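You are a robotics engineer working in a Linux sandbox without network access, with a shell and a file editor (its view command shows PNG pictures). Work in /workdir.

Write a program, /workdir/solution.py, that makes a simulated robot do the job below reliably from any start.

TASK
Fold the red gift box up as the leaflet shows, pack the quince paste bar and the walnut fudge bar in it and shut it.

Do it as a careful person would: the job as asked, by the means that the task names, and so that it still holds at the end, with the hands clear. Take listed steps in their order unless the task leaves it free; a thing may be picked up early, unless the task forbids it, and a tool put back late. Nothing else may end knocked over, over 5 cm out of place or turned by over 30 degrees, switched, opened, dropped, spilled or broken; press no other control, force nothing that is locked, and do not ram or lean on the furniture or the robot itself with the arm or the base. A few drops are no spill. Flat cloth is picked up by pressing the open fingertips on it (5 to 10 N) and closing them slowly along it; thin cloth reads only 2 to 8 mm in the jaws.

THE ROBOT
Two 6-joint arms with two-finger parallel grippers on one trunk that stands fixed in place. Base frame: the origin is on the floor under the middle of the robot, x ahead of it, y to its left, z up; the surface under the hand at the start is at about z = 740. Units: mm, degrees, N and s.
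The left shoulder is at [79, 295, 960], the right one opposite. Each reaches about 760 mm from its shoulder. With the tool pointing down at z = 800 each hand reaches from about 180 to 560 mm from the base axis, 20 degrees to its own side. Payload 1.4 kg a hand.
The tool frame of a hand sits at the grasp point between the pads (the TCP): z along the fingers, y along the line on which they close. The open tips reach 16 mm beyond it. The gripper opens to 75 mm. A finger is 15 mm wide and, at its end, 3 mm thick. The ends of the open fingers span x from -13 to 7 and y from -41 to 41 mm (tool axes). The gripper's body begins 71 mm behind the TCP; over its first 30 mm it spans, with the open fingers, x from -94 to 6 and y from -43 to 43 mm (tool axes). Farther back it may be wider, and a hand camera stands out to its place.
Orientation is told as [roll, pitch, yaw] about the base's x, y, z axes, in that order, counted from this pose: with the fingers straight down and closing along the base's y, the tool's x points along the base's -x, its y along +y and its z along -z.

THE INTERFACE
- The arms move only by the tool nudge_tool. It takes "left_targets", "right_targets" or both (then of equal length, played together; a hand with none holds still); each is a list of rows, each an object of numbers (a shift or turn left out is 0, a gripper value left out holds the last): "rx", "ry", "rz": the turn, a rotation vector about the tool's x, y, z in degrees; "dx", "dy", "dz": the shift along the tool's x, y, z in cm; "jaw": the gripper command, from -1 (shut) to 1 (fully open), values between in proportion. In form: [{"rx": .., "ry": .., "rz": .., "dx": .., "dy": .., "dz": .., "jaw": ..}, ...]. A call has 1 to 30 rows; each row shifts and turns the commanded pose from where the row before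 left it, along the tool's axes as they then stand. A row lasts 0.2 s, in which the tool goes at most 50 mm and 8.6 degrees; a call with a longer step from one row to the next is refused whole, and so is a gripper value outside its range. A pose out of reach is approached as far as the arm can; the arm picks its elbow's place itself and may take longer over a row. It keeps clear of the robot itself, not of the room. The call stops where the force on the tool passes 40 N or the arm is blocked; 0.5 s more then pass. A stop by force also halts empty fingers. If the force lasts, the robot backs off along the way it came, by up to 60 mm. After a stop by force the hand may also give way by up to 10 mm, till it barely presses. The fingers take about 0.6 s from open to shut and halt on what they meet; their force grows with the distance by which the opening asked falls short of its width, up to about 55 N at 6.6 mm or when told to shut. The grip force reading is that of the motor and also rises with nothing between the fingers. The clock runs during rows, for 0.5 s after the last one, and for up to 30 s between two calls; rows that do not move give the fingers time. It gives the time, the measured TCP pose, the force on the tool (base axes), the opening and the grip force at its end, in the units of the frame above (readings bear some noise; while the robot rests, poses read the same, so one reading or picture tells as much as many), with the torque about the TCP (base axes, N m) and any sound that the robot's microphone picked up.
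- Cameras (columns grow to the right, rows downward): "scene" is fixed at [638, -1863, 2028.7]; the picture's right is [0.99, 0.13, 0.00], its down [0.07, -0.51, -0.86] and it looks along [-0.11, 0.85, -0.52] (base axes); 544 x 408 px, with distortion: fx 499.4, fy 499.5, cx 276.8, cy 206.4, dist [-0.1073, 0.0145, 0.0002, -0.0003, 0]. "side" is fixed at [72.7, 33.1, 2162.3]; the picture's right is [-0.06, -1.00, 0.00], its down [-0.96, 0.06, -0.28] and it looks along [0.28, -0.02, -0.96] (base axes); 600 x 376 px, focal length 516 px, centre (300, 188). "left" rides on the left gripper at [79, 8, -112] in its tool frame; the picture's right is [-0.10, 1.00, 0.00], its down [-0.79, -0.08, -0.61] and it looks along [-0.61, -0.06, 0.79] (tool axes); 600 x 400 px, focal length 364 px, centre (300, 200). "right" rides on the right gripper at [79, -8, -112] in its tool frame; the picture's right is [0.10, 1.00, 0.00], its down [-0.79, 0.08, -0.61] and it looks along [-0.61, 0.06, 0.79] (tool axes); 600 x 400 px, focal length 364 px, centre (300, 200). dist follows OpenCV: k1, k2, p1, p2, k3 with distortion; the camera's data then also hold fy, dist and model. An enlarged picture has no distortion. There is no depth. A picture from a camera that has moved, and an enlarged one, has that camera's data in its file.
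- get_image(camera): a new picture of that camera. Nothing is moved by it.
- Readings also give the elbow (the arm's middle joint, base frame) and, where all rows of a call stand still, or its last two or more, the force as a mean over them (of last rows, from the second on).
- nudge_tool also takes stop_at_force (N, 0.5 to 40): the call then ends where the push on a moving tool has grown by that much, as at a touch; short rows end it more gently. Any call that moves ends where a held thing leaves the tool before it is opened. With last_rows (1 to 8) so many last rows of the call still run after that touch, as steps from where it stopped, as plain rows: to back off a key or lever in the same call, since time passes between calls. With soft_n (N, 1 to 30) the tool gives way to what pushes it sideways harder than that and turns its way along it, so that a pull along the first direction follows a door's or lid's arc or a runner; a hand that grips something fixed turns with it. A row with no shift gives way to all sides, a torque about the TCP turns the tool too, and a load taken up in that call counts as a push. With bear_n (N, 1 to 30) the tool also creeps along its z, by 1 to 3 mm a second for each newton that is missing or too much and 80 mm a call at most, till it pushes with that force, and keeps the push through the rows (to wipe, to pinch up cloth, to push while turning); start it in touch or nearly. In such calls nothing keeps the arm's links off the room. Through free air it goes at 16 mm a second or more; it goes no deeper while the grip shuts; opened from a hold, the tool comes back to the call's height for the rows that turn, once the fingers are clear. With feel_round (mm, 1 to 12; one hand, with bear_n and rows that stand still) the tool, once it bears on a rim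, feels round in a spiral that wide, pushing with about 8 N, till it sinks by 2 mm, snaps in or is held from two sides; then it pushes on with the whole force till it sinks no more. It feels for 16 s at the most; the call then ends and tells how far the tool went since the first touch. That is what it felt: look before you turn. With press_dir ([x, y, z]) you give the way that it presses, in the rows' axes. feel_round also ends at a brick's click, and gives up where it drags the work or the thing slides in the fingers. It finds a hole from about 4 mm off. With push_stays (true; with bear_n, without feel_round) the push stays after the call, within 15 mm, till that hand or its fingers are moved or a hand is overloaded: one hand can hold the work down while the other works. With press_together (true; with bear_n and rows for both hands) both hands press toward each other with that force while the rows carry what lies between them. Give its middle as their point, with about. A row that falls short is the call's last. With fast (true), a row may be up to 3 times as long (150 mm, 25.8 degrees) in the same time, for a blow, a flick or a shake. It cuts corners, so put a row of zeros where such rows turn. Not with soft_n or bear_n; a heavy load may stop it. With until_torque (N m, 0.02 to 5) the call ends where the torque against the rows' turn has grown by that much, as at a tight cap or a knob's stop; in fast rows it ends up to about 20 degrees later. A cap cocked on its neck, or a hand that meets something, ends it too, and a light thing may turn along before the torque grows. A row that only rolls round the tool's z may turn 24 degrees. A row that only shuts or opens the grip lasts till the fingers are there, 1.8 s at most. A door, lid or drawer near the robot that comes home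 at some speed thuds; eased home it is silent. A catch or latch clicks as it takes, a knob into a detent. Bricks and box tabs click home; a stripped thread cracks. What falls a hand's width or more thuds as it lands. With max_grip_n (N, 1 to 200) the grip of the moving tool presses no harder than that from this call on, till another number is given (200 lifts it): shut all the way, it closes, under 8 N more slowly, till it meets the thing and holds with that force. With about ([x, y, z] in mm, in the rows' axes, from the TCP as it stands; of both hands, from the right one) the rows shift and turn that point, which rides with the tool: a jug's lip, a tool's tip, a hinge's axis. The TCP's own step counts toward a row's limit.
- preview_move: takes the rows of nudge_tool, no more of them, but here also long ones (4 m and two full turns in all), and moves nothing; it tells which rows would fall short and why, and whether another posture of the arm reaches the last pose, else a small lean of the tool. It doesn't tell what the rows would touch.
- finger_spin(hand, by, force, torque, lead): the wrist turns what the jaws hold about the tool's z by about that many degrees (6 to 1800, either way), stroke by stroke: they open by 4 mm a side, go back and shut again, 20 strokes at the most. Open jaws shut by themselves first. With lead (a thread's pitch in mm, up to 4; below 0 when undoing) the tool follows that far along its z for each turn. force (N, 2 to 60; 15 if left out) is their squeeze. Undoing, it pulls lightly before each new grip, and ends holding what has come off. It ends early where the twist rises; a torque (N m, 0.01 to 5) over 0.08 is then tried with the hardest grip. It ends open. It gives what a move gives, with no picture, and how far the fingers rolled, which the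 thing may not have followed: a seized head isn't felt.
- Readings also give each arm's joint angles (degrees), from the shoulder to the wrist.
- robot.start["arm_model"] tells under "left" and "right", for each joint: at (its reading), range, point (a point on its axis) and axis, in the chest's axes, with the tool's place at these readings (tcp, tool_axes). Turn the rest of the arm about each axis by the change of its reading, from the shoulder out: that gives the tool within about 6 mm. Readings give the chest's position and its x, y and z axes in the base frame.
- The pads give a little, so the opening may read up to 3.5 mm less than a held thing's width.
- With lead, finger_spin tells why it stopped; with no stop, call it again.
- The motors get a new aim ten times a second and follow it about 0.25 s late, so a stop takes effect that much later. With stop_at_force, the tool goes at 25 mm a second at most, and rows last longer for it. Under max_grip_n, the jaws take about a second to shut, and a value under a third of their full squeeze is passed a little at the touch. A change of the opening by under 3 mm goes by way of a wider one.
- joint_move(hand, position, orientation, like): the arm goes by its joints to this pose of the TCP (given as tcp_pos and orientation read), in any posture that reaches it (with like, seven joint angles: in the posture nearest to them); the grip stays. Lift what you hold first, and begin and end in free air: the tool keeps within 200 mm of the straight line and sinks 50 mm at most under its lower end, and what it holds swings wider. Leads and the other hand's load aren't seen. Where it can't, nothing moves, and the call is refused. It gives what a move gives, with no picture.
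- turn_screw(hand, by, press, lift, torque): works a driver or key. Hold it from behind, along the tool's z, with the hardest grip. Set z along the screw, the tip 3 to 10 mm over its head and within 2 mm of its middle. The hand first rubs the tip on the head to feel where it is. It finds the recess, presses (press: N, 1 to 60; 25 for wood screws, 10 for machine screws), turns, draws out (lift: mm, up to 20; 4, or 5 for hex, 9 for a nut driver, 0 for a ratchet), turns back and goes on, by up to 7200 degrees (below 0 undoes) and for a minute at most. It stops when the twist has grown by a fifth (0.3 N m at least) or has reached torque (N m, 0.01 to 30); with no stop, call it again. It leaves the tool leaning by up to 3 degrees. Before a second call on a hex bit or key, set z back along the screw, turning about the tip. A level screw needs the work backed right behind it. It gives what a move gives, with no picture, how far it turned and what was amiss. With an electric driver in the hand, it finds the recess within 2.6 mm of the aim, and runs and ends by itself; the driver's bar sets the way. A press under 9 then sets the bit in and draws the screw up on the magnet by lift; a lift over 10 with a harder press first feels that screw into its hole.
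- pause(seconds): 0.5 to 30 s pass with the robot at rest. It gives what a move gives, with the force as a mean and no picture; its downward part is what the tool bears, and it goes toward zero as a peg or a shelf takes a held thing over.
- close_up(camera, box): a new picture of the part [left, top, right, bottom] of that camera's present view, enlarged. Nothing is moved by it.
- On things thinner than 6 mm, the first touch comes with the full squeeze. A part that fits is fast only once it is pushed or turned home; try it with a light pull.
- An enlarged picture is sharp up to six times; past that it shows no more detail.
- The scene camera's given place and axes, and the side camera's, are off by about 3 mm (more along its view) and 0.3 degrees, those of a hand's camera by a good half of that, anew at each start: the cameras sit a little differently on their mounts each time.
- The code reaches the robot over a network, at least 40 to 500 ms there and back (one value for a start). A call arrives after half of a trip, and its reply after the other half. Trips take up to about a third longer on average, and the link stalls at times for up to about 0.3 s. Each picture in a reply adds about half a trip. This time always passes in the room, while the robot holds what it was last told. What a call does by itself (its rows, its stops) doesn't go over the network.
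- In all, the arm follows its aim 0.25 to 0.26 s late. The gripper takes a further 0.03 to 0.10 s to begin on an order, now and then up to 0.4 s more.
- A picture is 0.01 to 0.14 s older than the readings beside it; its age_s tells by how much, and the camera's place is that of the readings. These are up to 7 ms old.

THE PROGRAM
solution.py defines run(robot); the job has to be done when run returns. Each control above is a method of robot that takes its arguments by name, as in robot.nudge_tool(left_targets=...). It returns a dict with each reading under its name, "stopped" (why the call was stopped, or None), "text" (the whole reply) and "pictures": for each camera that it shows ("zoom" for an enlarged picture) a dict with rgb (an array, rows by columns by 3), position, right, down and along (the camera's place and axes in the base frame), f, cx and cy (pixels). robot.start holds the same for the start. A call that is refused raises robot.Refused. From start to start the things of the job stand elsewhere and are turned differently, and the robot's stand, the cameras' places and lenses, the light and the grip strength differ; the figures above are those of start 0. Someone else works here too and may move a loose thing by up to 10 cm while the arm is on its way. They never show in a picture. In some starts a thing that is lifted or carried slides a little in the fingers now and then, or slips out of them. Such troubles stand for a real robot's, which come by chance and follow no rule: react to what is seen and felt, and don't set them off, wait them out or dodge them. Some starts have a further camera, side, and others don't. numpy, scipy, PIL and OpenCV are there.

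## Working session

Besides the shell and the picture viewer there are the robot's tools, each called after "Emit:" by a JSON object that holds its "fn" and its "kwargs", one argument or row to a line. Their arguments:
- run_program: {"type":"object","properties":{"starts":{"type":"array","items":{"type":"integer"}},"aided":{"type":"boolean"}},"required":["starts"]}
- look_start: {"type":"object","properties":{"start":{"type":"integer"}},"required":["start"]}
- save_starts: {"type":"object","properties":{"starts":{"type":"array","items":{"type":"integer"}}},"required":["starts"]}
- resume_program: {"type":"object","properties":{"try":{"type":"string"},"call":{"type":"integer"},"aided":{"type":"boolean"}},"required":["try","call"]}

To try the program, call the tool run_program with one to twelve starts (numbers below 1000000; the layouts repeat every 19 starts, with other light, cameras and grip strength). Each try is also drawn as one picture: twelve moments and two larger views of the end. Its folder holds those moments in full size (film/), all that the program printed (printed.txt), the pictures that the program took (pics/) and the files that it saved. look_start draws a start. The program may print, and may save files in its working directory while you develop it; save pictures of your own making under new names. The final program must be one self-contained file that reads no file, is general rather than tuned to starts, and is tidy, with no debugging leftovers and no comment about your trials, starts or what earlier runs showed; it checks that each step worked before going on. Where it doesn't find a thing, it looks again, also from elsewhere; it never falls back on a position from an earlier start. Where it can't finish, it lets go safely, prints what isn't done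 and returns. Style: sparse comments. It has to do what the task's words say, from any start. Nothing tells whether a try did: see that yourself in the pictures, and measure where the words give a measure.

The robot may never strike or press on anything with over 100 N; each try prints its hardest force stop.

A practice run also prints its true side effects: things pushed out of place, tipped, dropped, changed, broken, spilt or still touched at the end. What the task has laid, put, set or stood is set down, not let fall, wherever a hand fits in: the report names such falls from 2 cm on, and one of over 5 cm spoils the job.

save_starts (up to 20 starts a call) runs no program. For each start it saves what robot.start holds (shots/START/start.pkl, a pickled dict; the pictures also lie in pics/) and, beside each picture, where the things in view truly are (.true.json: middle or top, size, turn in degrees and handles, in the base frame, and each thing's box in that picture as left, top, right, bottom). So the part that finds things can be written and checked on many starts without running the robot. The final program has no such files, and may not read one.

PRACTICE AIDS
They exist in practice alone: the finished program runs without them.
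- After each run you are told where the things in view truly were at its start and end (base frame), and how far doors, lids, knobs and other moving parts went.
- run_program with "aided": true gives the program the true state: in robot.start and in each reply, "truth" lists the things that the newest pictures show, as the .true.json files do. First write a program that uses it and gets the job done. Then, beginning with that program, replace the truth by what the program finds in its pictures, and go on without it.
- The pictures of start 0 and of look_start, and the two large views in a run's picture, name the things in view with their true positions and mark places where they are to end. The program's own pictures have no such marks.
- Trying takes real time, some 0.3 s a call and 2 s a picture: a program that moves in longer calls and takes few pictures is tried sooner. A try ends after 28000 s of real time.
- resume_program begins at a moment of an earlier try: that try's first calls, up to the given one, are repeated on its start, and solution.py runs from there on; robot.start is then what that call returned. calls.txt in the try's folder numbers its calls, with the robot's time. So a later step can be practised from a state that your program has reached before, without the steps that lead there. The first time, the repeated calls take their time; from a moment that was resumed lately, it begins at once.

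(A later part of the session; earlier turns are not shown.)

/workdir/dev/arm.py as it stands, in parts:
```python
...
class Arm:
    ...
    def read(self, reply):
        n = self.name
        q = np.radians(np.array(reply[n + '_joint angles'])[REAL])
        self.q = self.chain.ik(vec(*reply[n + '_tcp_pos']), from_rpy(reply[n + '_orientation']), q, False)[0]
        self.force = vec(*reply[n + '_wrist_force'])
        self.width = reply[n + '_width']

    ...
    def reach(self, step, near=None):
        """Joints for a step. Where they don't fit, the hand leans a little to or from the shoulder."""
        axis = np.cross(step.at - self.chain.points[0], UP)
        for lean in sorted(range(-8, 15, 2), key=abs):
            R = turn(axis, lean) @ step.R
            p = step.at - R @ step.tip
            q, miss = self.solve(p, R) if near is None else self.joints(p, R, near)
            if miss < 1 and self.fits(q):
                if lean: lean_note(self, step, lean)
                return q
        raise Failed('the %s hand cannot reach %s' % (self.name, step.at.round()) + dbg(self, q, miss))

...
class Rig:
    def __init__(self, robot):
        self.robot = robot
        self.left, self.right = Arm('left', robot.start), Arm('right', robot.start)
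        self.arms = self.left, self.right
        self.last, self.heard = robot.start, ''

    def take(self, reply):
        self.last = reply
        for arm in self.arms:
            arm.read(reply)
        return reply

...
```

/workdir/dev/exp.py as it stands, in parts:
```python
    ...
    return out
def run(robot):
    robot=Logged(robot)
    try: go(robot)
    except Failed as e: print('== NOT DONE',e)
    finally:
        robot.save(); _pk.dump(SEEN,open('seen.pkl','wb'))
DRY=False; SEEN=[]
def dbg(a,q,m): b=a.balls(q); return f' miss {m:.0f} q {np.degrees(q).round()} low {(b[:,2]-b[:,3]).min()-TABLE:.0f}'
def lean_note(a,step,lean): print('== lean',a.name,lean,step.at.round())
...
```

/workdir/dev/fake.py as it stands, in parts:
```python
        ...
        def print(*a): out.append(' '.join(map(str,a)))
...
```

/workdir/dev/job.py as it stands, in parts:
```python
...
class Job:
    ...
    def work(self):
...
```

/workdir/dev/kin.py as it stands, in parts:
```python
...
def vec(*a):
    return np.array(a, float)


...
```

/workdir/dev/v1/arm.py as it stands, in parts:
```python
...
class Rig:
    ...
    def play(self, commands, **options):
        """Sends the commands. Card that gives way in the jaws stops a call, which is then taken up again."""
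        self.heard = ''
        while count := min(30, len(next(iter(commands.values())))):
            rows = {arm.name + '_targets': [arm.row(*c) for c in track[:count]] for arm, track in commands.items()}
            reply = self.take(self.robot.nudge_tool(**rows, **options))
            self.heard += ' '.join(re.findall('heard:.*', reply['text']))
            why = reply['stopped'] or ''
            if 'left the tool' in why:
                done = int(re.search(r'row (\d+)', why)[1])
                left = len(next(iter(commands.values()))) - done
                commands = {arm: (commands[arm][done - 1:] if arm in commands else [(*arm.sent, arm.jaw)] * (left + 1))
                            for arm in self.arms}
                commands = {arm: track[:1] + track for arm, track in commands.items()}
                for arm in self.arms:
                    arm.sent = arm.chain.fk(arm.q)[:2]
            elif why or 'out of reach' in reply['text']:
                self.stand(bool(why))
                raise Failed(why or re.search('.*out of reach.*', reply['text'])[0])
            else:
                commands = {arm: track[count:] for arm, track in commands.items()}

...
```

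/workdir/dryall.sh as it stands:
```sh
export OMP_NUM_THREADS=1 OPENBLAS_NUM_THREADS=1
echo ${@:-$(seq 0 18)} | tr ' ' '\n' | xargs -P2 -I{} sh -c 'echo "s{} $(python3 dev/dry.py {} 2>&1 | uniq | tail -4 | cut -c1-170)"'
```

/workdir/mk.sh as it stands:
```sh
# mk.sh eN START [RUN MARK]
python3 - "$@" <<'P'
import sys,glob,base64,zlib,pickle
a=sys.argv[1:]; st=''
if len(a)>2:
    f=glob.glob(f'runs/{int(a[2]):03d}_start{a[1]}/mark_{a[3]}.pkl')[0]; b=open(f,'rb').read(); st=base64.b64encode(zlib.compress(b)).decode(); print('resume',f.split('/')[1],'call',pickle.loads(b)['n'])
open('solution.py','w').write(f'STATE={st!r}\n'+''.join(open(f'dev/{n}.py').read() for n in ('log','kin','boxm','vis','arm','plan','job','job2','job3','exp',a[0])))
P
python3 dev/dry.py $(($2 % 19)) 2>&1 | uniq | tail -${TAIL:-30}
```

```bash
cd /workdir; cat dev/job2.py dev/job3.py
```

```text
    # The ears and the side walls

    def side_frame(self, side):
        """The frame on a side wall's crease, its second axis inward; the arm on that side and the other one."""
        return Frame(self.box, (0, 1), (-side, 0), (side * 88.3, 0)), *self.arms[::-side]

    def pin(self, side):
        """Holds the base down with the other arm, for the work on this side."""
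        if self.pinned == side:
            return
        if self.pinned:
            self.unpin()
            self.see(['front', 'back'])
        self.bring_back()
        W, arm, other = self.side_frame(side)
        press = W((-13, 123, CARD), hand(180, 27, 12), jaw=-1, tip=END)
        self.rig.swing({arm: W((-30, -70, 170), hand(180, 25, -35), jaw=-1), other: press.but(-170 * press.R[:, 2] + 20 * UP)})
        self.rig.move({other: [press.but(-60 * press.R[:, 2])]}, 200)
        self.hold(other, press, 16)
        self.note('pin', other)
        self.pinned = side

    def unpin(self):
        if self.pinned:
            self.unhold(self.side_frame(self.pinned)[2], 170)
        self.pinned = 0

    def open_ears(self, side):
        return [(name, s) for name, s in (('bear' + letter(side), 1), ('fear' + letter(side), -1)) if self.box[name] < 76]

    def fold_ears(self, side):
        self.pin(side)
        W, arm, _ = self.side_frame(side)
        for name, s in self.open_ears(side):
            def on(angle, force=0.0, speed=None):
                pitch = np.clip(16 + angle / 4.5, 16, 42) if s > 0 else np.clip(14 + angle / 3, 0, 14)
                E, t = self.box.but(**{name: angle}).panels[name]
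                p = E @ vec(side * (121.5 - 1.5 * s), s * 72, -5) + t
                p[2] = TABLE + 18 + np.clip(angle, 0, 100) / (20 - 7 * s)
                return Step(p, W((0, 0, 0), hand(180, pitch, -48)).R, force * E[:, 2], -1, speed=speed)

            def back(step, by):
                return step.but(W.R @ vec(0, -0.75, 0.65) * by)
            first = on(min(self.box[name], 0)).but(W.R @ vec(s * (25 if s > 0 else 38), 0, 0))
            self.rig.swing({arm: back(first, 90)})
            self.rig.move({arm: [first]}, 80)
            self.rig.move({arm: [on(0, 1.5), on(25, 2.5), on(50, 3.5), on(75, 3.5), on(100, 3.5), on(125, 3.5), on(146 + 6 * s, 3.3 + 0.6 * s)]}, 55)
            self.rig.pause(5)
            self.note(name, arm)
            self.rig.move({arm: [on(115, 1.5), on(88, 0, 30), on(68, 0, 40), back(on(60), 90)]}, 120)
            self.expect(**{name: 90})
            self.note(name + ' off', arm)

    def square_up(self, side):
        """Pushes the back and the front wall upright, till the ears stand on the base."""
        W, arm, _ = self.side_frame(side)

        def behind(v, out=0, force=0, speed=None):
            return W((v, 14 - out, 31 + 0.4 * out), hand(180, 25, -68), (-force, 0, 0), jaw=-1, tip=END, speed=speed)

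        def before(v, up=0, speed=None):
            return W((v, 25 - up * 0.6, 55 + up), hand(180, 10, -30), jaw=-1, tip=(-14, 0, 8), speed=speed)
        if self.box['back'] < 82:
            self.rig.swing({arm: behind(70, 160)})
            self.rig.move({arm: [behind(98, 60), behind(98), behind(75, 0, 1, 60), behind(61, 0, 2.5, 60)]}, 150, rest=5)
            self.note('back held', arm)
            self.rig.move({arm: [behind(72, speed=25), behind(85), behind(85, 60), behind(40, 120), before(-30, 130)]}, 150)
            self.expect(back=85)
            self.note('back up', arm)
        if self.box['front'] < 82:
            self.rig.move({arm: [before(-60, 130), before(-95, 40), before(-95), before(-50, speed=60), before(-75, speed=20),
                                 before(-80, 60), before(-60, 130)]}, 150)
            self.expect(front=85)
            self.note('front up', arm)

    def raise_side(self, side):
        self.pin(side)
        if not self.clicks[-side]:
            self.square_up(side)
        W, arm, _ = self.side_frame(side)

        def curl(radius, angle, roll, inward=0, normal=0, jaw=1):
            return W.under(-5, radius, angle, hand(180, 25, -roll), inward, normal, jaw=jaw, tip=(7, -18.75 * (jaw + 1), 16.5))
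        self.rig.swing({arm: W((-5, -146, 70), hand(180, 25, -8), jaw=1, tip=PAD)})
        self.catch_edge(arm, W, -5, 135.4, 25)
        self.rig.move({arm: [curl(113, 30, 55, 0, 2), curl(113, 45, 52, 0, 2.5),
                             curl(114, 65, 48, 0, 2.5, 0.2), curl(114, 90, 40, 0, 2.5, -0.2)]}, 90, rest=15)
        self.note('side 90', arm)
        self.rig.move({arm: [curl(114, 65, 48, 0, 0, -0.2), curl(114, 45, 52, 0, 0, -0.2), curl(165, 35, 52, 0, 0, -0.2),
                             curl(200, 50, 40, 0, 0, -0.2)]}, 120)
        self.expect(**{'outer' + letter(side): 44, 'top' + letter(side): 8})
        self.note('side off', arm)

    def lock_side(self, side):
        """Each of the two tabs clicks as it goes home; a wall that isn't locked springs back."""
        self.pin(side)
        n, self.rig.heard = letter(side), ''
        curled = self.box['top' + n] + self.box['inner' + n] > 65
        if curled and self.box['outer' + n] >= 75:
            self.seat_side(side)
            self.clicks[side] += 1 + self.rig.heard.count('click')
        elif curled or self.box['outer' + n] >= 25:
            if not self.clicks[-side] and min(self.box['front'], self.box['back']) < 79:
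                self.square_up(side)
            self.roll_side(side, curled)
            self.clicks[side] = self.rig.heard.count('click')
        else:
            self.raise_side(side)

    def roll_side(self, side, curled):
        """Rolls the inner wall over the ears and presses its tabs into the base."""
        W, arm, other = self.side_frame(side)
        n, held = letter(side), other.step()

        def curl(radius, angle, roll, normal=0, width=0):
            return W.under(-5, radius, angle, hand(180, 25, -roll), 0, normal, jaw=opening(width), tip=(7, -width / 2, 16.5))

        def over(angle, roll, width, force):
            c, s = cos_sin(angle)
            at = vec(-5, 3.3, 67) + 46 * vec(0, s, c) + (1.3 + angle / 55) * vec(0, -c, s)
            return W(at, hand(180, 30, -roll), force * vec(0, c, -s), opening(width), (7, width / 2 + (3 if angle < 90 else 0), 16.5))

        def pinch(width, height=26, down=0, v=-5):
            return W((v, 3.3, height), hand(180, 30, 0), (0, 0, -down), opening(width), END)
        if curled:
            start = max(self.box['outer' + n] - 20, 5)
            self.rig.swing({arm: curl(150, start + 15, 55, 0, 70)})
            self.rig.move({arm: [curl(100, start, 55, 0, 70), curl(48, start, 55, 0, 70), curl(48, 60, 55, 2, 66), curl(48, 88, 48, 3.5, 60)]}, 60)
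            self.note('upright', arm)
            self.rig.move({arm: [curl(48, 88, 20, 3, 54), over(120, 0, 50, 3)]}, 60)
        else:
            self.rig.swing({arm: curl(200, 45, 48)})
            self.rig.move({arm: [curl(160, 28, 55), curl(112, 30, 55), curl(112, 60, 50, 1), curl(112, 88, 40, 2.5)]}, 120)
            self.note('roll 0', arm)
            self.rig.move({arm: [over(0, 36, 75, 2.5), over(20, 32, 75, 4.5), over(45, 24, 75, 5), over(70, 15, 75, 5), over(95, 5, 75, 5),
                                 over(115, 0, 75, 4.5)]}, 45)
            self.rig.move({arm: [over(125, 0, 64, 4.5)]}, 25)
        self.note('roll 125', arm)
        self.rig.move({arm: [over(140, 0, 50, 4.5), over(160, 0, 28, 4)], other: [held, held.but(push=-6 * UP)]}, 25)
        self.note('roll 160', arm)
        self.rig.move({arm: [pinch(28), pinch(0)]}, 40, rest=4)
        self.note('home', arm)
        # If the tabs stub on the base, closing on the way up lifts them over it.
        for _ in range(3):
            if arm.width > 12:
                self.rig.move({arm: [pinch(28), pinch(28, 20), pinch(0, 34)]}, 40, rest=4)
                self.note('home again', arm)
        # In a light pinch the outer finger slips and the inner one drags the tabs down.
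        for force in (17, 21, 24):
            if self.rig.heard.count('click') < 2:
                self.rig.move({arm: [pinch(14), pinch(14, 30)]}, 40)
                self.rig.move({arm: [pinch(0, 30)]}, rest=5, max_grip_n=5)
                self.note('light', arm)
                self.rig.move({arm: [pinch(0, 28, 8), pinch(0, 26, force)]}, 10, rest=2)
                self.note('down', arm)
                self.rig.move({arm: [pinch(0)]})
        self.rig.move({arm: [pinch(40), pinch(40, 110, v=-30)], other: [held, held]}, max_grip_n=200)
        folds = (90, 79, 100) if 'click' in self.rig.heard else (51, 54, 59)
        self.expect(**dict(zip(('outer' + n, 'top' + n, 'inner' + n), folds)))
        self.note('rolled', arm)

    def seat_side(self, side):
        """Presses on the wall's top with the side of a finger till the tabs click."""
        W, arm, _ = self.side_frame(side)
        top = W((-22, 5, 68), hand(180, 30, -62), jaw=-1, tip=(5, -7, 4))
        self.rig.move({arm: [top.but(35 * UP, speed=200), top.but(8 * UP), top.but(-2 * UP, speed=35), top.but(-4 * UP, push=-17 * UP)]}, rest=3)
        self.note('seat', arm)
        self.rig.move({arm: [top.but(5 * UP), top.but(W.R @ vec(0, -30, 50))]})
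        self.note('seated', arm)

    # The bars

    def grip_for(self, arm, bar):
        """A grip across the bar's width that the arm can take, or None."""
        for off, pitch, flip in product((0, 15, -15), (15, 25, 6, 35, 0, -7, -14), (0, 180)):
            step = Step(bar.at(0, 0, GRIP_HEIGHT), hand(bar['yaw'] + flip + off, pitch), jaw=1, tip=(0, 0, 16.5))
            if arm.comfort([step, step.but(60 * UP), backed(step)]) > 4:
                return step

    def coax(self, arm, name):
        """Turns a bar that lies badly for the fingers by pushing on one of its corners."""
        bar, ways = self.bars[name], []
        for u, v in product((-1, 1), (-1, 1)):
            way = [Step(p, hand(np.degrees(np.arctan2(*(arm.chain.points[0] - p)[1::-1])), np.clip((arm.distance(p) - 430) / 4.5, 0, 50)), jaw=-1)
                   for across, w in ((58, 60), (58, 7), (-10, 7), (10, 70)) for p in [bar.at(32 * u, across * v, w)]]
            after = Box(*bar.at(0, -20 * v)[:2], bar['yaw'] - 50 * u * v)
            if arm.comfort(way) > 3:
                ways.append((self.grip_for(arm, after) is None, abs(arm.distance(after.t) - 400), way, after))
        if not ways:
            raise Failed('the %s is out of reach' % name)
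        *_, way, self.bars[name] = min(ways, key=lambda option: option[:2])
        self.rig.swing({arm: way[0]})
        self.rig.move({arm: way[1:]}, 50)
        self.note('coaxed', arm)

    def pick(self, name):
        """Takes a bar across its width, once it has kept its place under the hand. Returns the arm and its grip."""
        for close in 5 * [True] + 3 * [False]:
            bar = self.bars[name]
            arm, other = self.arms[::1 if bar['y'] > 0 else -1]
            if abs(bar['y']) < 150:
                self.rig.swing({other: other.parked()})
            grip = self.grip_for(arm, bar)
            self.rig.swing({arm: backed(grip) if grip and close else arm.eye_on(bar.t, 300)}, rest=2)
            if self.see_bar(arm, name) > 70:
                continue
            bar, grip = self.bars[name], self.grip_for(arm, self.bars[name])
            if not grip:
                self.coax(arm, name)
                continue
            if np.linalg.norm(logm(arm.step().R.T @ grip.R)) > 0.5:
                self.rig.swing({arm: backed(grip)})
            self.rig.move({arm: [grip.but(43 * UP), grip.but(25 * UP)]})
            self.rig.settle([arm], 2, 1)
            self.note('over bar', arm)
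            if not close or self.see_bar(arm, name) < 20:
                grip = grip.but(self.bars[name].t - bar.t)
                self.rig.move({arm: [grip.but(20 * UP), grip.but(5 * UP), grip.but(speed=25)]}, 50, trimmed=True)
                self.rig.move({arm: [grip.but(jaw=-1)]}, rest=8, trimmed=True, max_grip_n=25)
                self.note('gripped', arm)
                if not self.holds(arm):
                    raise Failed('the %s is not in the fingers' % name)
                return arm, grip.but(jaw=-1)
            self.rig.move({arm: [arm.step().but(50 * UP)]})
        raise Failed('the %s cannot be taken' % name)

    @staticmethod
    def holds(arm):
        return 45 < arm.width < 58

    def carry(self, arm, name, steps, speed=120, **options):
        self.rig.move({arm: steps}, speed, **options)
        if not self.holds(arm):
            raise Failed('the %s has slipped from the fingers' % name)

    @contextmanager
    def carrying(self, arm, name, grip):
        """If something goes wrong on the way, the bar is put back where it came from."""
        try:
            yield
        except Failed:
            if self.holds(arm):
                here = arm.step()
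                self.carry(arm, name, [here.but((TABLE + 115 - here.at[2]) * UP)])
                self.carry(arm, name, arm.level_way(grip.but(108 * UP)))
                self.set_down(arm, grip)
            raise

    def set_down(self, arm, put):
        self.rig.move({arm: [put.but(12 * UP), put.but(speed=30)]}, rest=2)
        self.note('down', arm)
        free = put.but(jaw=1)
        self.rig.move({arm: [free, free, free.but(15 * UP, speed=40), backed(free)]}, rest=2, max_grip_n=200)

    def is_packed(self, level):
        return count_bars(self.views, self.box) > level

    def pack(self, name, level):
        """The hand leans to the front, so that its wrist passes the open lid."""
        self.bring_back()
        arm, grip = self.pick(name)
        with self.carrying(arm, name, grip):
            W, _, other = self.side_frame(-arm.sign)
            lean, depth = np.clip(13 + 0.6 * self.slope(), 8, 16), CARD + GRIP_HEIGHT + 6 + 19 * level

            def over(height, out=0):
                v = (65 - min(height, 65)) * np.tan(np.radians(lean)) + 1 - out / 10
                return W((v, 88.3 - out, height), hand(270, pitch_of(grip), lean), tip=grip.tip)
            low = 48 if -W.local(grip.at)[1] > 130 else 115
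            self.carry(arm, name, [grip.but(30 * UP, speed=80), grip.but((low - GRIP_HEIGHT) * UP)])
            self.carry(arm, name, arm.level_way(over(65, 240).but((low - 65) * UP)), 150)
            self.carry(arm, name, [over(112, 190), over(112), over(90)])
            self.rig.settle([arm], 2, 1)
            self.note('over box', arm)
            if abs(grip.at[1]) >= 150:
                self.glance(other)
            self.carry(arm, name, [over(65), over(depth + 12), over(depth).but(speed=30)], 70, rest=2, trimmed=True)
            self.note('down', arm)
            if np.linalg.norm(arm.point() - over(depth).at) > 16:
                raise Failed('the %s does not go in' % name)
        self.rig.move({arm: [over(depth).but(jaw=opening(58))]}, rest=2, trimmed=True, max_grip_n=200)
        self.bars[name] = self.box
        self.rig.move({arm: [over(depth + 15).but(speed=40), over(65), over(112), over(150, 150).but(W.R @ vec(-25, 0, 0))]}, trimmed=True)
        self.note('packed', arm)

    # The lid

    def on_tuck(self, side, slope, lean, width=0, push=(0, 0, 0), back=0):
        """The pinch on the tuck, whose crease lies `slope` degrees ahead of upright; the hand leans to the front."""
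        W = self.side_frame(side)[0]
        a, b = np.radians([slope, lean])
        step = W((57 - 105 * np.sin(a) - 17 * np.sin(b), 63, 66 + 105 * np.cos(a) + 17 * np.cos(b)), hand(270, 40, lean),
                 push, opening(width), END)
        return step.but(-back * step.R[:, 2])

    def slope(self):
        return self.box['back'] + self.box['lid'] - 90

    def hold_lid(self, side):
        self.bring_back()
        arm, slope = self.side_frame(side)[1], self.slope()
        lean = max(8, slope + self.box['tuck'])
        self.rig.swing({arm: self.on_tuck(side, slope, lean + 6, 70, back=75)})
        self.rig.move({arm: [self.on_tuck(side, slope, lean, 70), self.on_tuck(side, slope, lean)]}, rest=3)
        self.note('tuck gripped', arm)
        if not 1 < arm.width < 6:
            raise Failed('the tuck is not in the fingers')
        self.rig.move({arm: [self.on_tuck(side, -7, 6, 0, (0, 0, -9))]}, 40)
        self.expect(back=87, lid=-4)
        self.note('lid held', arm)

    def release_lid(self, side, slope, lean):
        arm = self.side_frame(side)[1]
        self.rig.move({arm: [self.on_tuck(side, slope, lean)]}, 60)
        self.rig.move({arm: [self.on_tuck(side, slope, lean, 25)]}, rest=2)
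        self.rig.move({arm: [self.on_tuck(side, slope, lean, 25, back=75)]})
        self.note('lid free', arm)

    def fold_wing(self, side):
        """One hand holds the lid by its tuck while the other gathers the wing against the lid."""
        self.hold_lid(-side)
        W, arm, other = self.side_frame(side)
        name, held = 'wing' + letter(side), other.step()
        E, t = self.box.panels['lid']
        F = W.moved(W.local(E @ vec(side * 76.6, 184, CARD / 2) + t))

        def around(angle, width, force=0.0, radius=45, speed=None):
            c, s = cos_sin(angle)
            R = hand(102 - angle / 26, -45, min(0, (angle - 120) / 8))
            return F(vec(1.3 * c - radius * s, -1.3 * s - radius * c, 0), R, force * vec(-c, s, 0), opening(width),
                     (7, -width / 2 - (3 if angle < 90 else 0), 16.5), speed)
        self.rig.swing({arm: around(0, 0, radius=100).but(F.R @ vec(-40, 0, 40))})
        self.rig.move({arm: [around(-12, 0, radius=90), around(-22, 0, radius=50)]}, 120)
        self.note('behind', arm)
        for part in (((-8, 40, 1), (8, 75, 2.5), (30, 75, 3.5), (55, 75, 3.5), (80, 75, 3.5), (100, 75, 3.5)), ((120, 66, 3.5), (140, 44, 2), (155, 22, 0))):
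            steps = [around(*step) for step in part]
            self.rig.move({arm: steps, other: [held.but(push=held.push - 0.7 * step.push) for step in steps]}, 40)
            self.note('wing %d' % part[-1][0], arm)
        self.rig.pause(5)
        self.note('held', arm, other)
        self.rig.move({arm: [around(150, 50), around(125, 72), around(95, 75), around(60, 75, radius=70, speed=80),
                             around(60, 0, radius=130, speed=120)]}, 40)
        self.release_lid(-side, -7, 8)
        self.expect(**{name: 91})

    def bend_tuck(self, side=-1):
        self.hold_lid(side)
        arm = self.side_frame(side)[1]
        self.rig.move({arm: [self.on_tuck(side, slope, lean, 0, (1.5, 0, -6)) for slope, lean in ((-12, 25), (-16, 50), (-19, 70), (-20, 88))]}, 100)
        self.note('tuck', arm)
        self.rig.pause(4)
        self.release_lid(side, -2, 58)
        self.expect(tuck=58)

    def shut(self, side=-1):
        """Sets the fingers astride the lid and the tuck, carries the tuck in behind the front wall and presses the lid home."""
        if self.slope() < 62:
            if self.box['tuck'] < 40:
                return self.bend_tuck()
            self.bring_back()
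        W, arm, other = self.side_frame(side)
        first, bent = self.slope(), self.box['tuck']

        def section(slope):
            """The tuck's crease, the way from there down the lid, and the lid's outward normal."""
            c, s = cos_sin(slope)
            return vec(np.interp(slope, (0, 25), (61, 54)) - 105.1 * s, 80, 66 + 105.1 * c), vec(s, 0, -c), vec(c, 0, s)

        def rear(at, lean, width, push):
            return W(at, hand(270, 40, lean), push, opening(width), (7, -width / 2, 16.5))

        def astride(slope, tuck, radius, down=0.0, force=0.0):
            lean = np.interp(slope, (-6, 4, 14, 28, 45, 58, 67), (8, 1, 2, 14, 28, 39, 44))
            crease, _, normal = section(slope)
            _, along, out = section(slope + tuck)
            across = section(lean)[2]
            front = crease - radius * along + CARD / 2 * out
            width = ((crease - front) @ normal + CARD / 2) / (normal @ across) + np.clip((130 - slope - tuck) * 0.7, 0, 24)
            return rear(front + width * across, lean, width, -down * UP - force * normal)

        def on_lid(slope, lean, force, width=75):
            crease, along, normal = section(slope)
            return rear(crease + 30 * along + CARD / 2 * normal, lean, width, -force * normal)

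        def check_tuck(slope, least):
            view = self.rig.look(other)
            fit = follow_box([view], self.box.but(back=88, lid=slope + 2, tuck=least + 15), ['lid', 'tuck'])
            self.keep('tuck', [view], ['lid', 'tuck']); self.seen(fit, ['lid', 'tuck'])
            if fit.share > 0.5 and fit.box['tuck'] < least:
                raise Failed('the tuck has slipped')
        if first < 62:
            start = astride(first, bent - 3, 46)
            gather = [astride(min(first + ahead, max(first, 45)), max(bent, tuck), radius, down) for ahead, tuck, radius, down in (
                (0, 0, 46, 0), (3, 70, 45, 0.5), (8, 82, 44, 1), (11, 98, 42, 2), (16, 114, 39, 4), (21, 122, 38, 4))]
            self.rig.swing({arm: start.but(W.R @ vec(-20, -40, 50))})
            self.rig.move({arm: [start.but(25 * UP, speed=120)] + gather[:4]}, 60)
            self.note('astride', arm)
            self.rig.move({arm: gather[4:]}, 60)
            self.note('gathered', arm)
            check_tuck(min(first + 21, max(first, 45)), 100)
            self.rig.move({arm: [astride(slope, 122, 38, down, force) for slope, down, force in (
                (28, 2, 1.5), (45, 1.5, 2.5), (58, 1.5, 3), (67, 1.5, 3)) if slope > min(first + 21, max(first, 45))]}, 80)
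            self.note('in', arm)
            self.rig.move({arm: [on_lid(68, 24, 3, 44), on_lid(70, 10, 3, 58), on_lid(78, 8, 4)]}, 80)
            self.note('open', arm)
            check_tuck(78, 88)
        else:
            # The stroke runs to the front, which keeps the back wall upright.
            self.rig.swing({arm: on_lid(first, 8, 0).but(W.R @ vec(30, 0, 60))})
            self.rig.move({arm: [on_lid(first, 8, 2).but(W.R @ vec(6, 0, 0))]}, 50)
        home = on_lid(90, 8, 10)
        self.rig.move({arm: [home.but(push=home.push + W.R @ vec(-6, 0, 0))]}, 14)
        self.note('close', arm)
        self.rig.pause(12)
        self.note('held', arm)
        self.rig.move({arm: [home.but(push=-3 * UP), home.but(15 * UP, push=(0, 0, 0), speed=12), home.but(70 * UP, push=(0, 0, 0))]})
        self.note('off', arm)
        self.expect(back=90, lid=91, tuck=88)
        self.presses += 1
```

```bash
cd /workdir; sh mk.sh e30 0 | tail -3; time sh dryall.sh 2>&1 | cut -c1-150 | tail -70; python3 -c "import pyflakes" ; python3 --version
```

```text
== lean left 2 [ 295.  170. 1005.]
== lean right 2 [ 295. -170. 1005.]
sim time 671.1000000000082
== lean right 2 [ 295. -170. 1005.]
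sim time 708.900000000015
s2 == lean right 2 [ 295. -330. 1005.]
== lean left 2 [ 295.  170. 1005.]
== lean right 2 [ 295. -170. 1005.]
sim time 661.0000000000063
s3 == lean right 2 [ 295. -330. 1005.]
== lean left 2 [ 295.  170. 1005.]
== lean right 2 [ 295. -170. 1005.]
sim time 672.9000000000083
s4 == lean right 2 [ 295. -330. 1005.]
== lean left 2 [ 295.  170. 1005.]
== lean right 2 [ 295. -170. 1005.]
sim time 663.4000000000068
s5 == lean right 2 [ 295. -330. 1005.]
== lean left 2 [ 295.  170. 1005.]
== lean right 2 [ 295. -170. 1005.]
sim time 665.7000000000072
s7 == lean left 2 [ 295.  170. 1005.]
== lean right 2 [ 295. -170. 1005.]
== lean right 2 [339. 101. 940.]
sim time 667.4000000000075
s6 == lean right 2 [ 295. -330. 1005.]
== lean left 2 [ 295.  170. 1005.]
== lean right 2 [ 295. -170. 1005.]
sim time 680.8000000000097
s8 == lean right 2 [ 295. -330. 1005.]
== lean left 2 [ 295.  170. 1005.]
== lean right 2 [ 295. -170. 1005.]
sim time 649.4000000000042
s9 == lean right 2 [ 295. -330. 1005.]
== lean left 2 [ 295.  170. 1005.]
== lean right 2 [ 295. -170. 1005.]
sim time 672.8000000000083
s10 == lean right 2 [ 295. -330. 1005.]
== lean left 2 [ 295.  170. 1005.]
== lean right 2 [ 295. -170. 1005.]
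sim time 669.3000000000078
s11 == lean right 2 [ 295. -330. 1005.]
== lean left 2 [ 295.  170. 1005.]
== lean right 2 [ 295. -170. 1005.]
sim time 694.8000000000126
s12 == lean right 2 [ 295. -330. 1005.]
== lean left 2 [ 295.  170. 1005.]
== lean right 2 [ 295. -170. 1005.]
sim time 711.9000000000153
s13 == lean right 2 [ 295. -330. 1005.]
== lean left 2 [ 295.  170. 1005.]
== lean right 2 [ 295. -170. 1005.]
sim time 674.9000000000086
s14 == lean right 2 [ 295. -330. 1005.]
== lean left 2 [ 295.  170. 1005.]
== lean right 2 [ 295. -170. 1005.]
sim time 702.8000000000138
s15 == lean right 2 [ 295. -330. 1005.]
== lean left 2 [ 295.  170. 1005.]
== lean right 2 [ 295. -170. 1005.]
sim time 668.0000000000077
s16 == lean right 2 [ 295. -330. 1005.]
== lean left 2 [ 295.  170. 1005.]
== lean right 2 [ 295. -170. 1005.]
sim time 696.3000000000128
s17 == lean right 2 [ 295. -330. 1005.]
== lean left 2 [ 295.  170. 1005.]
== lean right 2 [ 295. -170. 1005.]
sim time 687.7000000000112
s18 == lean right 2 [ 295. -330. 1005.]
== lean left 2 [ 295.  170. 1005.]
== lean right 2 [ 295. -170. 1005.]
sim time 670.6000000000081
Python 3.13.15
real	2m25.477s
user	4m33.698s
sys	0m5.318s
Traceback (most recent call last):
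  File "<string>", line 1, in <module>
    import pyflakes
ModuleNotFoundError: No module named 'pyflakes'
```

```bash
cd /workdir; cp -r dev bak/dev_ctx17a; cat > assemble.py <<'E'
import re, ast, sys
src = ''.join(open(f'/workdir/dev/{n}.py').read() for n in ('kin', 'boxm', 'vis', 'arm', 'plan', 'job', 'job2', 'job3'))
src = re.sub(r'^ *self\.(note|keep|seen|glanced)\(.*\n', '', src, flags=re.M)
for a, b in ((' + dbg(self, q, miss)', ''), ('                if lean: lean_note(self, step, lean)\n', ''), (' or DRY', ''),
             ("        self.last, self.heard = robot.start, ''\n", "        self.heard = ''\n"), ('        self.last = reply\n', ''),
             ("        self.force = vec(*reply[n + '_wrist_force'])\n", '')):
    assert src.count(a) == 1, a
    src = src.replace(a, b)
head = '''"""Folds the red gift box, packs the two bars in it and shuts it.

Both arms are first calibrated on the flat blank. A model of the blank's panels and creases is then fitted to the
hands' pictures after each action, and the action is repeated until the pictures show its result.
"""
'''
src = head + src + '\n\ndef run(robot):\n    Job(robot).work()\n'
tree = ast.parse(src)
names = [n.id for n in ast.walk(tree) if isinstance(n, ast.Name) and isinstance(n.ctx, ast.Load)] + [n.attr for n in ast.walk(tree) if isinstance(n, ast.Attribute) and isinstance(n.ctx, ast.Load)]
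import builtins
defined = set(dir(builtins))
for n in ast.walk(tree):
    if isinstance(n, (ast.FunctionDef, ast.ClassDef)):
        defined.add(n.name)
        if n.name not in names and not n.name.startswith('__') and n.name != 'run': print('unused def', n.name)
    if isinstance(n, (ast.Import, ast.ImportFrom)):
        for a in n.names:
            defined.add(a.asname or a.name)
            if (a.asname or a.name) not in names: print('unused import', a.name)
    if isinstance(n, ast.Name) and not isinstance(n.ctx, ast.Load): defined.add(n.id)
    if isinstance(n, ast.arg): defined.add(n.arg)
    if isinstance(n, ast.ExceptHandler) and n.name: defined.add(n.name)
    if isinstance(n, ast.Attribute) and isinstance(n.ctx, ast.Store) and n.attr not in names: print('unused attr', n.attr)
    if isinstance(n, ast.FunctionDef):
        used = {m.id for m in ast.walk(n) if isinstance(m, ast.Name) and isinstance(m.ctx, ast.Load)}
        for v in {m.id for m in ast.walk(n) if isinstance(m, ast.Name) and isinstance(m.ctx, ast.Store)} | {a.arg for a in n.args.args}:
            if v not in used and v not in ('_', 'self'): print('unused var', n.name, v)
for n in tree.body:
    if isinstance(n, ast.Assign):
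        for m in ast.walk(n.targets[0]):
            if isinstance(m, ast.Name) and m.id not in names: print('unused const', m.id)
for n in ast.walk(tree):
    if isinstance(n, ast.Name) and n.id not in defined: print('UNDEFINED', n.id)
open(sys.argv[1] if len(sys.argv) > 1 else '/workdir/final.py', 'w').write(src)
print(src.count('\n'), 'lines, longest', max(map(len, src.split('\n'))))
E
python3 assemble.py; grep -n "loose\|gain" final.py; cat dev/dry.py dev/fake.py
```

```text
1754 lines, longest 157
726:        """Sends the commands. Card that gives way in the jaws stops a call, which is then taken up again."""
779:    def settle(self, arms, within=1.0, tries=2, loose=None, gain=0.9):
780:        """Trims the commands until the working points are where they are meant to be, except along `loose`."""
786:                if loose is not None:
787:                    e = e - loose * (e @ loose)
789:                    arm.trim = arm.trim + gain * np.linalg.solve(arm.jacobian(), np.r_[e, w])
1367:        """Sets the box before the robot again if it has strayed or its front wall leans in."""
1663:        """One hand holds the lid by its tuck while the other gathers the wing against the lid."""
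"""dry run of solution.py against a kinematic stand-in: prints reach warnings and clearances"""
import pickle,sys,numpy as np,builtins,os
ns={}; exec(open('solution.py').read(),ns); exec(open('dev/geo.py').read(),ns)
st=pickle.load(open(f'shots/{sys.argv[1]}/start.pkl','rb'))
import json,glob
st['truth']=[t for f in glob.glob(f'shots/{sys.argv[1]}/pics/*.true.json') for t in json.load(open(f))['things']]
def where():
    import traceback
    return '/'.join(f'{f.name}:{f.lineno}' if i==0 else f.name for i,f in enumerate([f for f in traceback.extract_stack() if f.filename=='<string>' and f.name not in('g','order','carry','play','<lambda>','achieve','move')][::-1][:2]))
class Fake:
    class Refused(Exception): pass
    def __init__(s):
        s.start=st; s.r={k:v for k,v in st.items() if k not in('pictures','truth')}; s.r['text']='heard: click, click'; s.t=0
        s.ch={h:ns['Chain'](st['arm_model'][h],np.array(st['chest position'])) for h in ('left','right')}
        s.pose={h:(np.array(st[h+'_tcp_pos']),ns['from_rpy'](st[h+'_orientation'])) for h in s.ch}; s.q={h:s.ch[h].q0 for h in s.ch}
        s.arms={h:ns['Arm'](h,st) for h in s.ch}
        if ns['STATE']:
            import base64,zlib
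            d=pickle.loads(zlib.decompress(base64.b64decode(ns['STATE'])))
            for h in s.ch: s.q[h]=d[h]['aim']; s.put(h,*d[h]['sent']); s.arms[h].cal=d[h]['cal']
    def put(s,h,p,R):
        s.pose[h]=p,R; s.q[h]=s.ch[h].ik(p,R,s.q[h])[0]; q=np.degrees(s.q[h])
        s.r.update({h+'_tcp_pos':list(p),h+'_orientation':list(ns['to_rpy'](R)),h+'_joint angles':list(np.insert(q,2,0))})
    def joint_move(s,hand,position,orientation,**k):
        s.put(hand,np.array(position),ns['from_rpy'](orientation)); return dict(s.r)
    def nudge_tool(s,left_targets=None,right_targets=None,**k):
        m=1e9; worst={}; s.bar={25:1,200:0}.get(k.get('max_grip_n'),getattr(s,'bar',0))
        for i in range(len(left_targets or right_targets)):
            for h,rows in (('left',left_targets),('right',right_targets)):
                if rows:
                    r=rows[i];p,R=s.pose[h]; s.r[h+'_width']=max(rows[i]['jaw']*37.5+37.5,51 if s.bar else 2.7); s.put(h,p+R@np.array([r.get(k,0) for k in('dx','dy','dz')])*10,R@ns['expm'](np.radians([r.get(k,0) for k in('rx','ry','rz')])))
            for h,rows in (('left',left_targets),('right',right_targets)):
                if rows and 'JOB' in ns:
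                    p,R=s.arms[h].true(s.q[h]); P,Lb=ns['cloud'](ns['Step'](p,R,tip=(0,0,0)),rows[i]['jaw'])
                    B=s.arms[h].balls(s.q[h])[-7:]; P=np.vstack([P[::2]]+[b[:3]+b[3]*ns['SPH'][::2] for b in B]); Lb=np.r_[Lb[::2],['arm']*(7*60)]
                    keep=(Lb!='tip')&(P[:,2]<1000); P,Lb=P[keep],Lb[keep]
                    if len(P) and not np.any(ns['JOB'].arms[h=='right'].push):
                      for name,(Rp,t) in ns['JOB'].box.panels.items():
                        near=abs((P-t)@Rp[:,2])<8
                        if near.any():
                            d=ns['panel_dist'](P[near],name,Rp,t)[0]; j=d.argmin()
                            if d[j]<4 and i>1: worst.setdefault((h[0],name,str(Lb[near][j])),i)
            a,b=[s.arms[h].balls(s.q[h]) for h in s.ch]; a[15:,3]+=12; b[15:,3]+=12; a[:15,3]-=4; b[:15,3]-=4
            m=min(m,(np.linalg.norm(a[:,None,:3]-b[None,:,:3],axis=2)-a[:,None,3]-b[None,:,3]).min()); s.t+=.2
        s.t+=.7
        if worst and os.environ.get('HIT'): builtins.print('call',ns['JOB'].robot.n,where(),'touch',' '.join('/'.join(k)+'@%d'%i for k,i in worst.items()))
        if m<14: builtins.print('ARMS CLOSE',where(),round(m),np.round(s.pose['left'][0]),np.round(s.pose['right'][0]))
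        return dict(s.r)
    def get_image(s,camera,**k): s.t+=.3; return dict(stopped=None,pictures={camera:st['pictures'][camera]})
    def close_up(s,camera,**k): s.t+=.3; return dict(stopped=None,pictures={'zoom':st['pictures'][camera]})
    def pause(s,seconds): s.t+=seconds; return dict(s.r)
ns['print']=lambda *a: builtins.print(*a) if (len(sys.argv)>2 or str(a[0]).startswith(('REACH','==','Starting'))) else None
ns['Arm'].pose=lambda s:s.true(s.aim)
ns["DRY"]=True; f=Fake(); os.chdir('/tmp'); ns['run'](f); print('sim time',f.t)
"""harness: job on the kinematic stand-in, without running anything"""
import sys,os,builtins
src=open('/workdir/dev/dry.py').read()
src=src[:src.index('ns["DRY"]=True')].replace("sys.argv[1]","START").replace("len(sys.argv)>2 or ","")
def make(start):
    g=dict(START=start); os.chdir('/workdir'); exec(src,g); ns=g['ns']; ns['DRY']=True; os.chdir('/tmp')
    out=[]; ns['print']=lambda *a: out.append(' '.join(map(str,a))) if str(a[0]).startswith(('==','Starting')) else None
    class B:
        @staticmethod
        def print(*a): out.append(' '.join(map(str,a)))
    g['builtins']=B
    def job():
        J=ns['X'](ns['Logged'](g['Fake']())); J.box=J.real; J.names=[]
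        for a in J.arms: J.rig.jump(a,ns['vec'](330,a.sign*300,930),ns['DOWN'])
        return J
    return ns,job,out
```

Emit:
{"fn": "run_program", "kwargs": {
  "starts": [78,85,87,104,106,97],
  "aided": true
}}

```text
start 78: the program ran to its end; ended at 853 s after 351 calls; force stops 1, the hardest at 40 N; side effects: none; picture: runs/098_start78/film.png
truly, at the start (base frame, mm): red gift box middle [497.0, 45.0, 741.0], turned -157.0 degrees; quince paste bar middle [515.0, 239.0, 749.0], turned -14.0 degrees; red gift box inside top [499.0, 41.0, 743.0], turned -157.0 degrees; walnut fudge bar middle [487.0, -376.0, 749.0], turned 42.0 degrees; red gift box right inner wall middle [320.0, -30.0, 741.0], turned to 0.0 degrees (shut 90.0, open 0.0); red gift box right wall top middle [353.0, -16.0, 741.0], turned to 0.0 degrees (shut 90.0, open 0.0); red gift box right back ear middle [430.0, -76.0, 741.0], turned to 0.0 degrees (shut 90.0, open 0.0); red gift box right lid wing middle [471.0, -153.0, 741.0], turned to 0.0 degrees (shut 90.0, open 0.0); red gift box right outer wall middle [386.0, -2.0, 741.0], turned to -0.0 degrees (shut 90.0, open 0.0); red gift box right front ear middle [364.0, 81.0, 741.0], turned to -0.0 degrees (shut 90.0, open 0.0); red gift box back wall middle [531.0, -35.0, 741.0], turned to -0.0 degrees (shut 90.0, open 0.0); red gift box lid middle [564.0, -114.0, 741.0], turned to -0.0 degrees (shut 90.0, open 0.0); red gift box tuck flap middle [595.0, -188.0, 741.0], turned to -0.0 degrees (shut 90.0, open 0.0); red gift box front wall middle [464.0, 124.0, 741.0], turned to 0.0 degrees (shut 90.0, open 0.0)
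truly, at the end (base frame, mm): red gift box middle [424.0, 3.0, 741.0], turned -84.0 degrees; quince paste bar middle [435.0, 2.0, 752.0], turned -83.0 degrees; red gift box inside top [428.0, 4.0, 743.0], turned -84.0 degrees; walnut fudge bar middle [428.0, 1.0, 771.0], turned 95.0 degrees; red gift box left wall top middle [415.0, 88.0, 807.0], turned to 83.0 degrees (shut 90.0, open 0.0); red gift box right wall top middle [433.0, -82.0, 807.0], turned to 80.8 degrees (shut 90.0, open 0.0); red gift box right front ear middle [400.0, -85.0, 774.0], turned to 89.5 degrees (shut 90.0, open 0.0); red gift box left outer wall middle [414.0, 91.0, 774.0], turned to 89.6 degrees (shut 90.0, open 0.0); red gift box right outer wall middle [433.0, -85.0, 774.0], turned to 89.6 degrees (shut 90.0, open 0.0); red gift box left inner wall middle [415.0, 84.0, 775.0], turned to 96.3 degrees (shut 90.0, open 0.0); red gift box left front ear middle [382.0, 84.0, 774.0], turned to 89.5 degrees (shut 90.0, open 0.0); red gift box right inner wall middle [432.0, -78.0, 776.0], turned to 98.5 degrees (shut 90.0, open 0.0); red gift box left lid wing middle [417.0, 79.0, 780.0], turned to 91.1 degrees (shut 90.0, open 0.0); red gift box right lid wing middle [433.0, -74.0, 780.0], turned to 89.4 degrees (shut 90.0, open 0.0); red gift box left back ear middle [444.0, 91.0, 772.0], turned to 89.5 degrees (shut 90.0, open 0.0); red gift box lid middle [424.0, 3.0, 804.0], turned to 91.4 degrees (shut 90.0, open 0.0)
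truly, parts that move: red gift box right inner wall turns from 90 (shut) to 0 (open) degrees: 0 at the start, 0 to 110 on the way, 98.5 at the end; red gift box right wall top turns from 90 (shut) to 0 (open) degrees: 0 at the start, -0.2 to 97.7 on the way, 80.8 at the end; red gift box right back ear turns from 90 (shut) to 0 (open) degrees: 0 at the start, -27.9 to 143.7 on the way, 89.5 at the end; red gift box right lid wing turns from 90 (shut) to 0 (open) degrees: 0 at the start, 0 to 152.2 on the way, 89.4 at the end; red gift box right outer wall turns from 90 (shut) to 0 (open) degrees: -0 at the start, -0 to 90.3 on the way, 89.6 at the end; red gift box right front ear turns from 90 (shut) to 0 (open) degrees: -0 at the start, -32.9 to 151 on the way, 89.5 at the end; red gift box back wall turns from 90 (shut) to 0 (open) degrees: -0 at the start, -0.3 to 147 on the way, 91.2 at the end; red gift box lid turns from 90 (shut) to 0 (open) degrees: -0 at the start, -12.3 to 91.4 on the way, 91.4 at the end
gR=88(-1)
MARK bend_tuck 327 t 785.1 real 836
tuck gripped l 329 tip (-26 57 189) err (-2 -1 -1) F (-3 -4 0) w2.2 | topR=81 bearR=89 wingR=90 back=85 lid=4 tuck=9 fearL=90 outerL=90 bearL=89 topL=83 innerL=96 wingL=91 box 428,4,741 -86 0
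lid held l 330 tip (-26 64 187) err (-2 -1 1) F (-1 -5 8) w2.1 | topR=81 bearR=89 wingR=90 back=85 lid=1.0 tuck=10 fearL=90 outerL=90 bearL=89 topL=83 innerL=96 wingL=91 box 428,4,742 -86 1
== lean left -2 [497.  37. 905.]
tuck l 331 tip (-28 66 168) err (1 4 -2) F (-1 -2 6) w2.1 | topR=81 wingR=90 back=85 lid=0.6 tuck=98 front=87 fearL=90 outerL=90 bearL=89 topL=83 innerL=96 wingL=91 box 429,4,748 -85 7
lid free l 335 tip (-75 -8 210) err (0 2 1) F (3 2 0) w25.2 | topR=81 wingR=89 back=85 lid=1.4 tuck=57 front=87 fearL=90 outerL=90 bearL=89 topL=83 innerL=96 wingL=91 box 427,3,741 -85 0
see 338 sh 0.84/968 at 426 3 -84 d -1 0 1.0 back=86 lid=1 tuck=55(-1)
MARK shut_lid 338 t 812.6 real 862
astride l 340 tip (-10 67 160) err (1 -3 2) F (1 4 4) w60.6 | topR=81 bearR=89 wingR=89 back=85 lid=14 tuck=101 front=87 outerL=90 bearL=89 topL=83 innerL=96 wingL=91 box 427,3,741 -85 0
gathered l 341 tip (-9 42 140) err (0 -10 1) F (1 5 3) w35.0 | topR=81 wingR=89 back=87 lid=14 tuck=131 front=87 fearL=90 outerL=90 bearL=90 topL=83 innerL=96 wingL=91 box 427,3,741 -85 0
see 342 sh 0.86/387 at 426 6 -84 d -1 3 1.0 lid=13(-1) tuck=131(+1)
in l 343 tip (-7 -17 87) err (-1 6 8) F (0 0 4) w35.2 | topR=81 wingR=89 fearR=90 back=91 lid=73 tuck=120 front=87 fearL=90 outerL=90 topL=83 innerL=96 wingL=91 box 426,4,741 -84 0
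open l 344 tip (-7 -18 78) err (0 -1 5) F (0 1 4) w75.1 | innerR=98 topR=81 wingR=89 fearR=90 lid=80 tuck=97 front=86 fearL=90 outerL=90 topL=83 innerL=96 wingL=91 box 426,4,741 -84 0
see 345 sh 0.87/375 at 424 7 -84 d -2 3 0.2 lid=82(+2) tuck=91(-6)
close l 346 tip (-8 -26 61) err (1 9 6) F (-7 -1 20) w75.0 | innerR=98 topR=81 wingR=89 fearR=90 lid=91 tuck=88 front=86 fearL=90 outerL=90 topL=83 innerL=96 wingL=91 box 423,4,741 -84 0
held l 347 tip (-8 -27 61) err (0 9 6) F (-7 0 18) w75.1 | innerR=98 topR=81 wingR=89 fearR=90 lid=91 tuck=88 front=85 fearL=90 outerL=90 topL=83 innerL=96 wingL=91 box 424,3,741 -84 0
off l 348 tip (-7 -22 137) err (-1 3 0) F (1 0 -2) w75.1 | innerR=98 topR=81 wingR=89 fearR=90 lid=91 tuck=88 front=85 fearL=90 outerL=90 topL=83 innerL=96 wingL=91 box 424,3,741 -84 0
see 351 sh 0.86/685 at 419 3 -83 d -5 0 0.9 back=92 lid=90 tuck=100
The box is folded, packed and shut.
real time 899.2 calls 351

start 85: the program ran to its end; ended at 798 s after 357 calls; force stops 0; side effects: none; picture: runs/098_start85/film.png
truly, at the start (base frame, mm): red gift box middle [361.0, 122.0, 741.0], turned -64.0 degrees; quince paste bar middle [380.0, 521.0, 749.0], turned 173.0 degrees; red gift box inside top [365.0, 123.0, 743.0], turned -64.0 degrees; walnut fudge bar middle [328.0, -153.0, 749.0], turned -80.0 degrees; red gift box left inner wall middle [278.0, 295.0, 741.0], turned to 0.0 degrees (shut 90.0, open 0.0); red gift box left wall top middle [293.0, 263.0, 741.0], turned to 0.0 degrees (shut 90.0, open 0.0); red gift box left outer wall middle [309.0, 231.0, 741.0], turned to -0.0 degrees (shut 90.0, open 0.0); red gift box left back ear middle [390.0, 257.0, 741.0], turned to 0.0 degrees (shut 90.0, open 0.0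); red gift box right front ear middle [332.0, -13.0, 741.0], turned to -0.0 degrees (shut 90.0, open 0.0); red gift box front wall middle [284.0, 84.0, 741.0], turned to 0.0 degrees (shut 90.0, open 0.0); red gift box left front ear middle [237.0, 183.0, 741.0], turned to -0.0 degrees (shut 90.0, open 0.0); red gift box right outer wall middle [414.0, 13.0, 741.0], turned to -0.0 degrees (shut 90.0, open 0.0); red gift box left lid wing middle [472.0, 287.0, 741.0], turned to 0.0 degrees (shut 90.0, open 0.0); red gift box right wall top middle [430.0, -20.0, 741.0], turned to 0.0 degrees (shut 90.0, open 0.0); red gift box right inner wall middle [445.0, -51.0, 741.0], turned to 0.0 degrees (shut 90.0, open 0.0); red gift box back wall middle [439.0, 159.0, 741.0], turned to -0.0 degrees (shut 90.0, open 0.0)
truly, at the end (base frame, mm): red gift box middle [437.0, -3.0, 741.0], turned -91.0 degrees; quince paste bar middle [444.0, -1.0, 752.0], turned 90.0 degrees; walnut fudge bar middle [440.0, -4.0, 771.0], turned 86.0 degrees; red gift box right wall top middle [435.0, -88.0, 807.0], turned to 80.6 degrees (shut 90.0, open 0.0); red gift box left wall top middle [438.0, 82.0, 807.0], turned to 82.2 degrees (shut 90.0, open 0.0); red gift box right outer wall middle [435.0, -91.0, 774.0], turned to 89.6 degrees (shut 90.0, open 0.0); red gift box right front ear middle [402.0, -87.0, 774.0], turned to 89.5 degrees (shut 90.0, open 0.0); red gift box left outer wall middle [438.0, 86.0, 774.0], turned to 89.6 degrees (shut 90.0, open 0.0); red gift box right inner wall middle [435.0, -84.0, 776.0], turned to 98.7 degrees (shut 90.0, open 0.0); red gift box left front ear middle [405.0, 83.0, 774.0], turned to 89.5 degrees (shut 90.0, open 0.0); red gift box right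 lid wing middle [436.0, -80.0, 780.0], turned to 89.7 degrees (shut 90.0, open 0.0); red gift box right back ear middle [464.0, -88.0, 772.0], turned to 89.5 degrees (shut 90.0, open 0.0); red gift box left inner wall middle [438.0, 79.0, 775.0], turned to 97.1 degrees (shut 90.0, open 0.0); red gift box left lid wing middle [439.0, 75.0, 780.0], turned to 89.1 degrees (shut 90.0, open 0.0); red gift box left back ear middle [468.0, 82.0, 772.0], turned to 89.5 degrees (shut 90.0, open 0.0); red gift box lid middle [437.0, -3.0, 804.0], turned to 91.4 degrees (shut 90.0, open 0.0)
truly, parts that move: red gift box left inner wall turns from 90 (shut) to 0 (open) degrees: 0 at the start, 0 to 110.3 on the way, 97.1 at the end; red gift box left wall top turns from 90 (shut) to 0 (open) degrees: 0 at the start, 0 to 98 on the way, 82.2 at the end; red gift box left outer wall turns from 90 (shut) to 0 (open) degrees: -0 at the start, -0 to 90 on the way, 89.6 at the end; red gift box left back ear turns from 90 (shut) to 0 (open) degrees: 0 at the start, -25.9 to 153.9 on the way, 89.5 at the end; red gift box right front ear turns from 90 (shut) to 0 (open) degrees: -0 at the start, -29.9 to 147.3 on the way, 89.5 at the end; red gift box front wall turns from 90 (shut) to 0 (open) degrees: 0 at the start, 0 to 147.6 on the way, 85.2 at the end; red gift box left front ear turns from 90 (shut) to 0 (open) degrees: -0 at the start, -29.9 to 155.4 on the way, 89.5 at the end; red gift box right outer wall turns from 90 (shut) to 0 (open) degrees: -0 at the start, -0 to 90 on the way, 89.6 at the end
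bend_tuck 333 t 734.3 real 833
tuck gripped l 335 tip (-31 57 187) err (-3 -2 0) F (-4 -6 -1) w2.2 | innerL=97 topL=82 outerL=90 bearL=89 fearL=89 wingL=89 topR=81 back=85 lid=2.2 tuck=9 bearR=89 wingR=90 box 446,-5,741 -91 0
lid held l 336 tip (-32 59 184) err (-3 1 3) F (-1 -6 7) w2.1 | innerL=97 topL=82 outerL=90 bearL=89 fearL=89 wingL=89 topR=81 back=85 lid=1.4 tuck=8 bearR=89 wingR=90 box 446,-6,742 -91 0
== lean left -2 [515.  28. 905.]
tuck l 337 tip (-33 65 167) err (-1 4 -1) F (-1 -1 6) w2.1 | innerL=97 topL=82 outerL=90 bearL=89 front=86 fearL=89 wingL=89 topR=81 back=85 tuck=98 wingR=90 box 445,-4,747 -92 6
lid free l 341 tip (-80 -9 210) err (-1 0 0) F (2 2 -1) w25.1 | innerL=97 topL=82 outerL=90 bearL=89 front=86 fearL=89 wingL=89 topR=81 back=85 lid=1.5 tuck=56 wingR=90 box 444,-5,741 -91 0
see 344 sh 0.84/971 at 442 3 -90 d -2 8 0.9 back=86 lid=0(-1) tuck=55(-1)
MARK shut_lid 344 t 760.1 real 859
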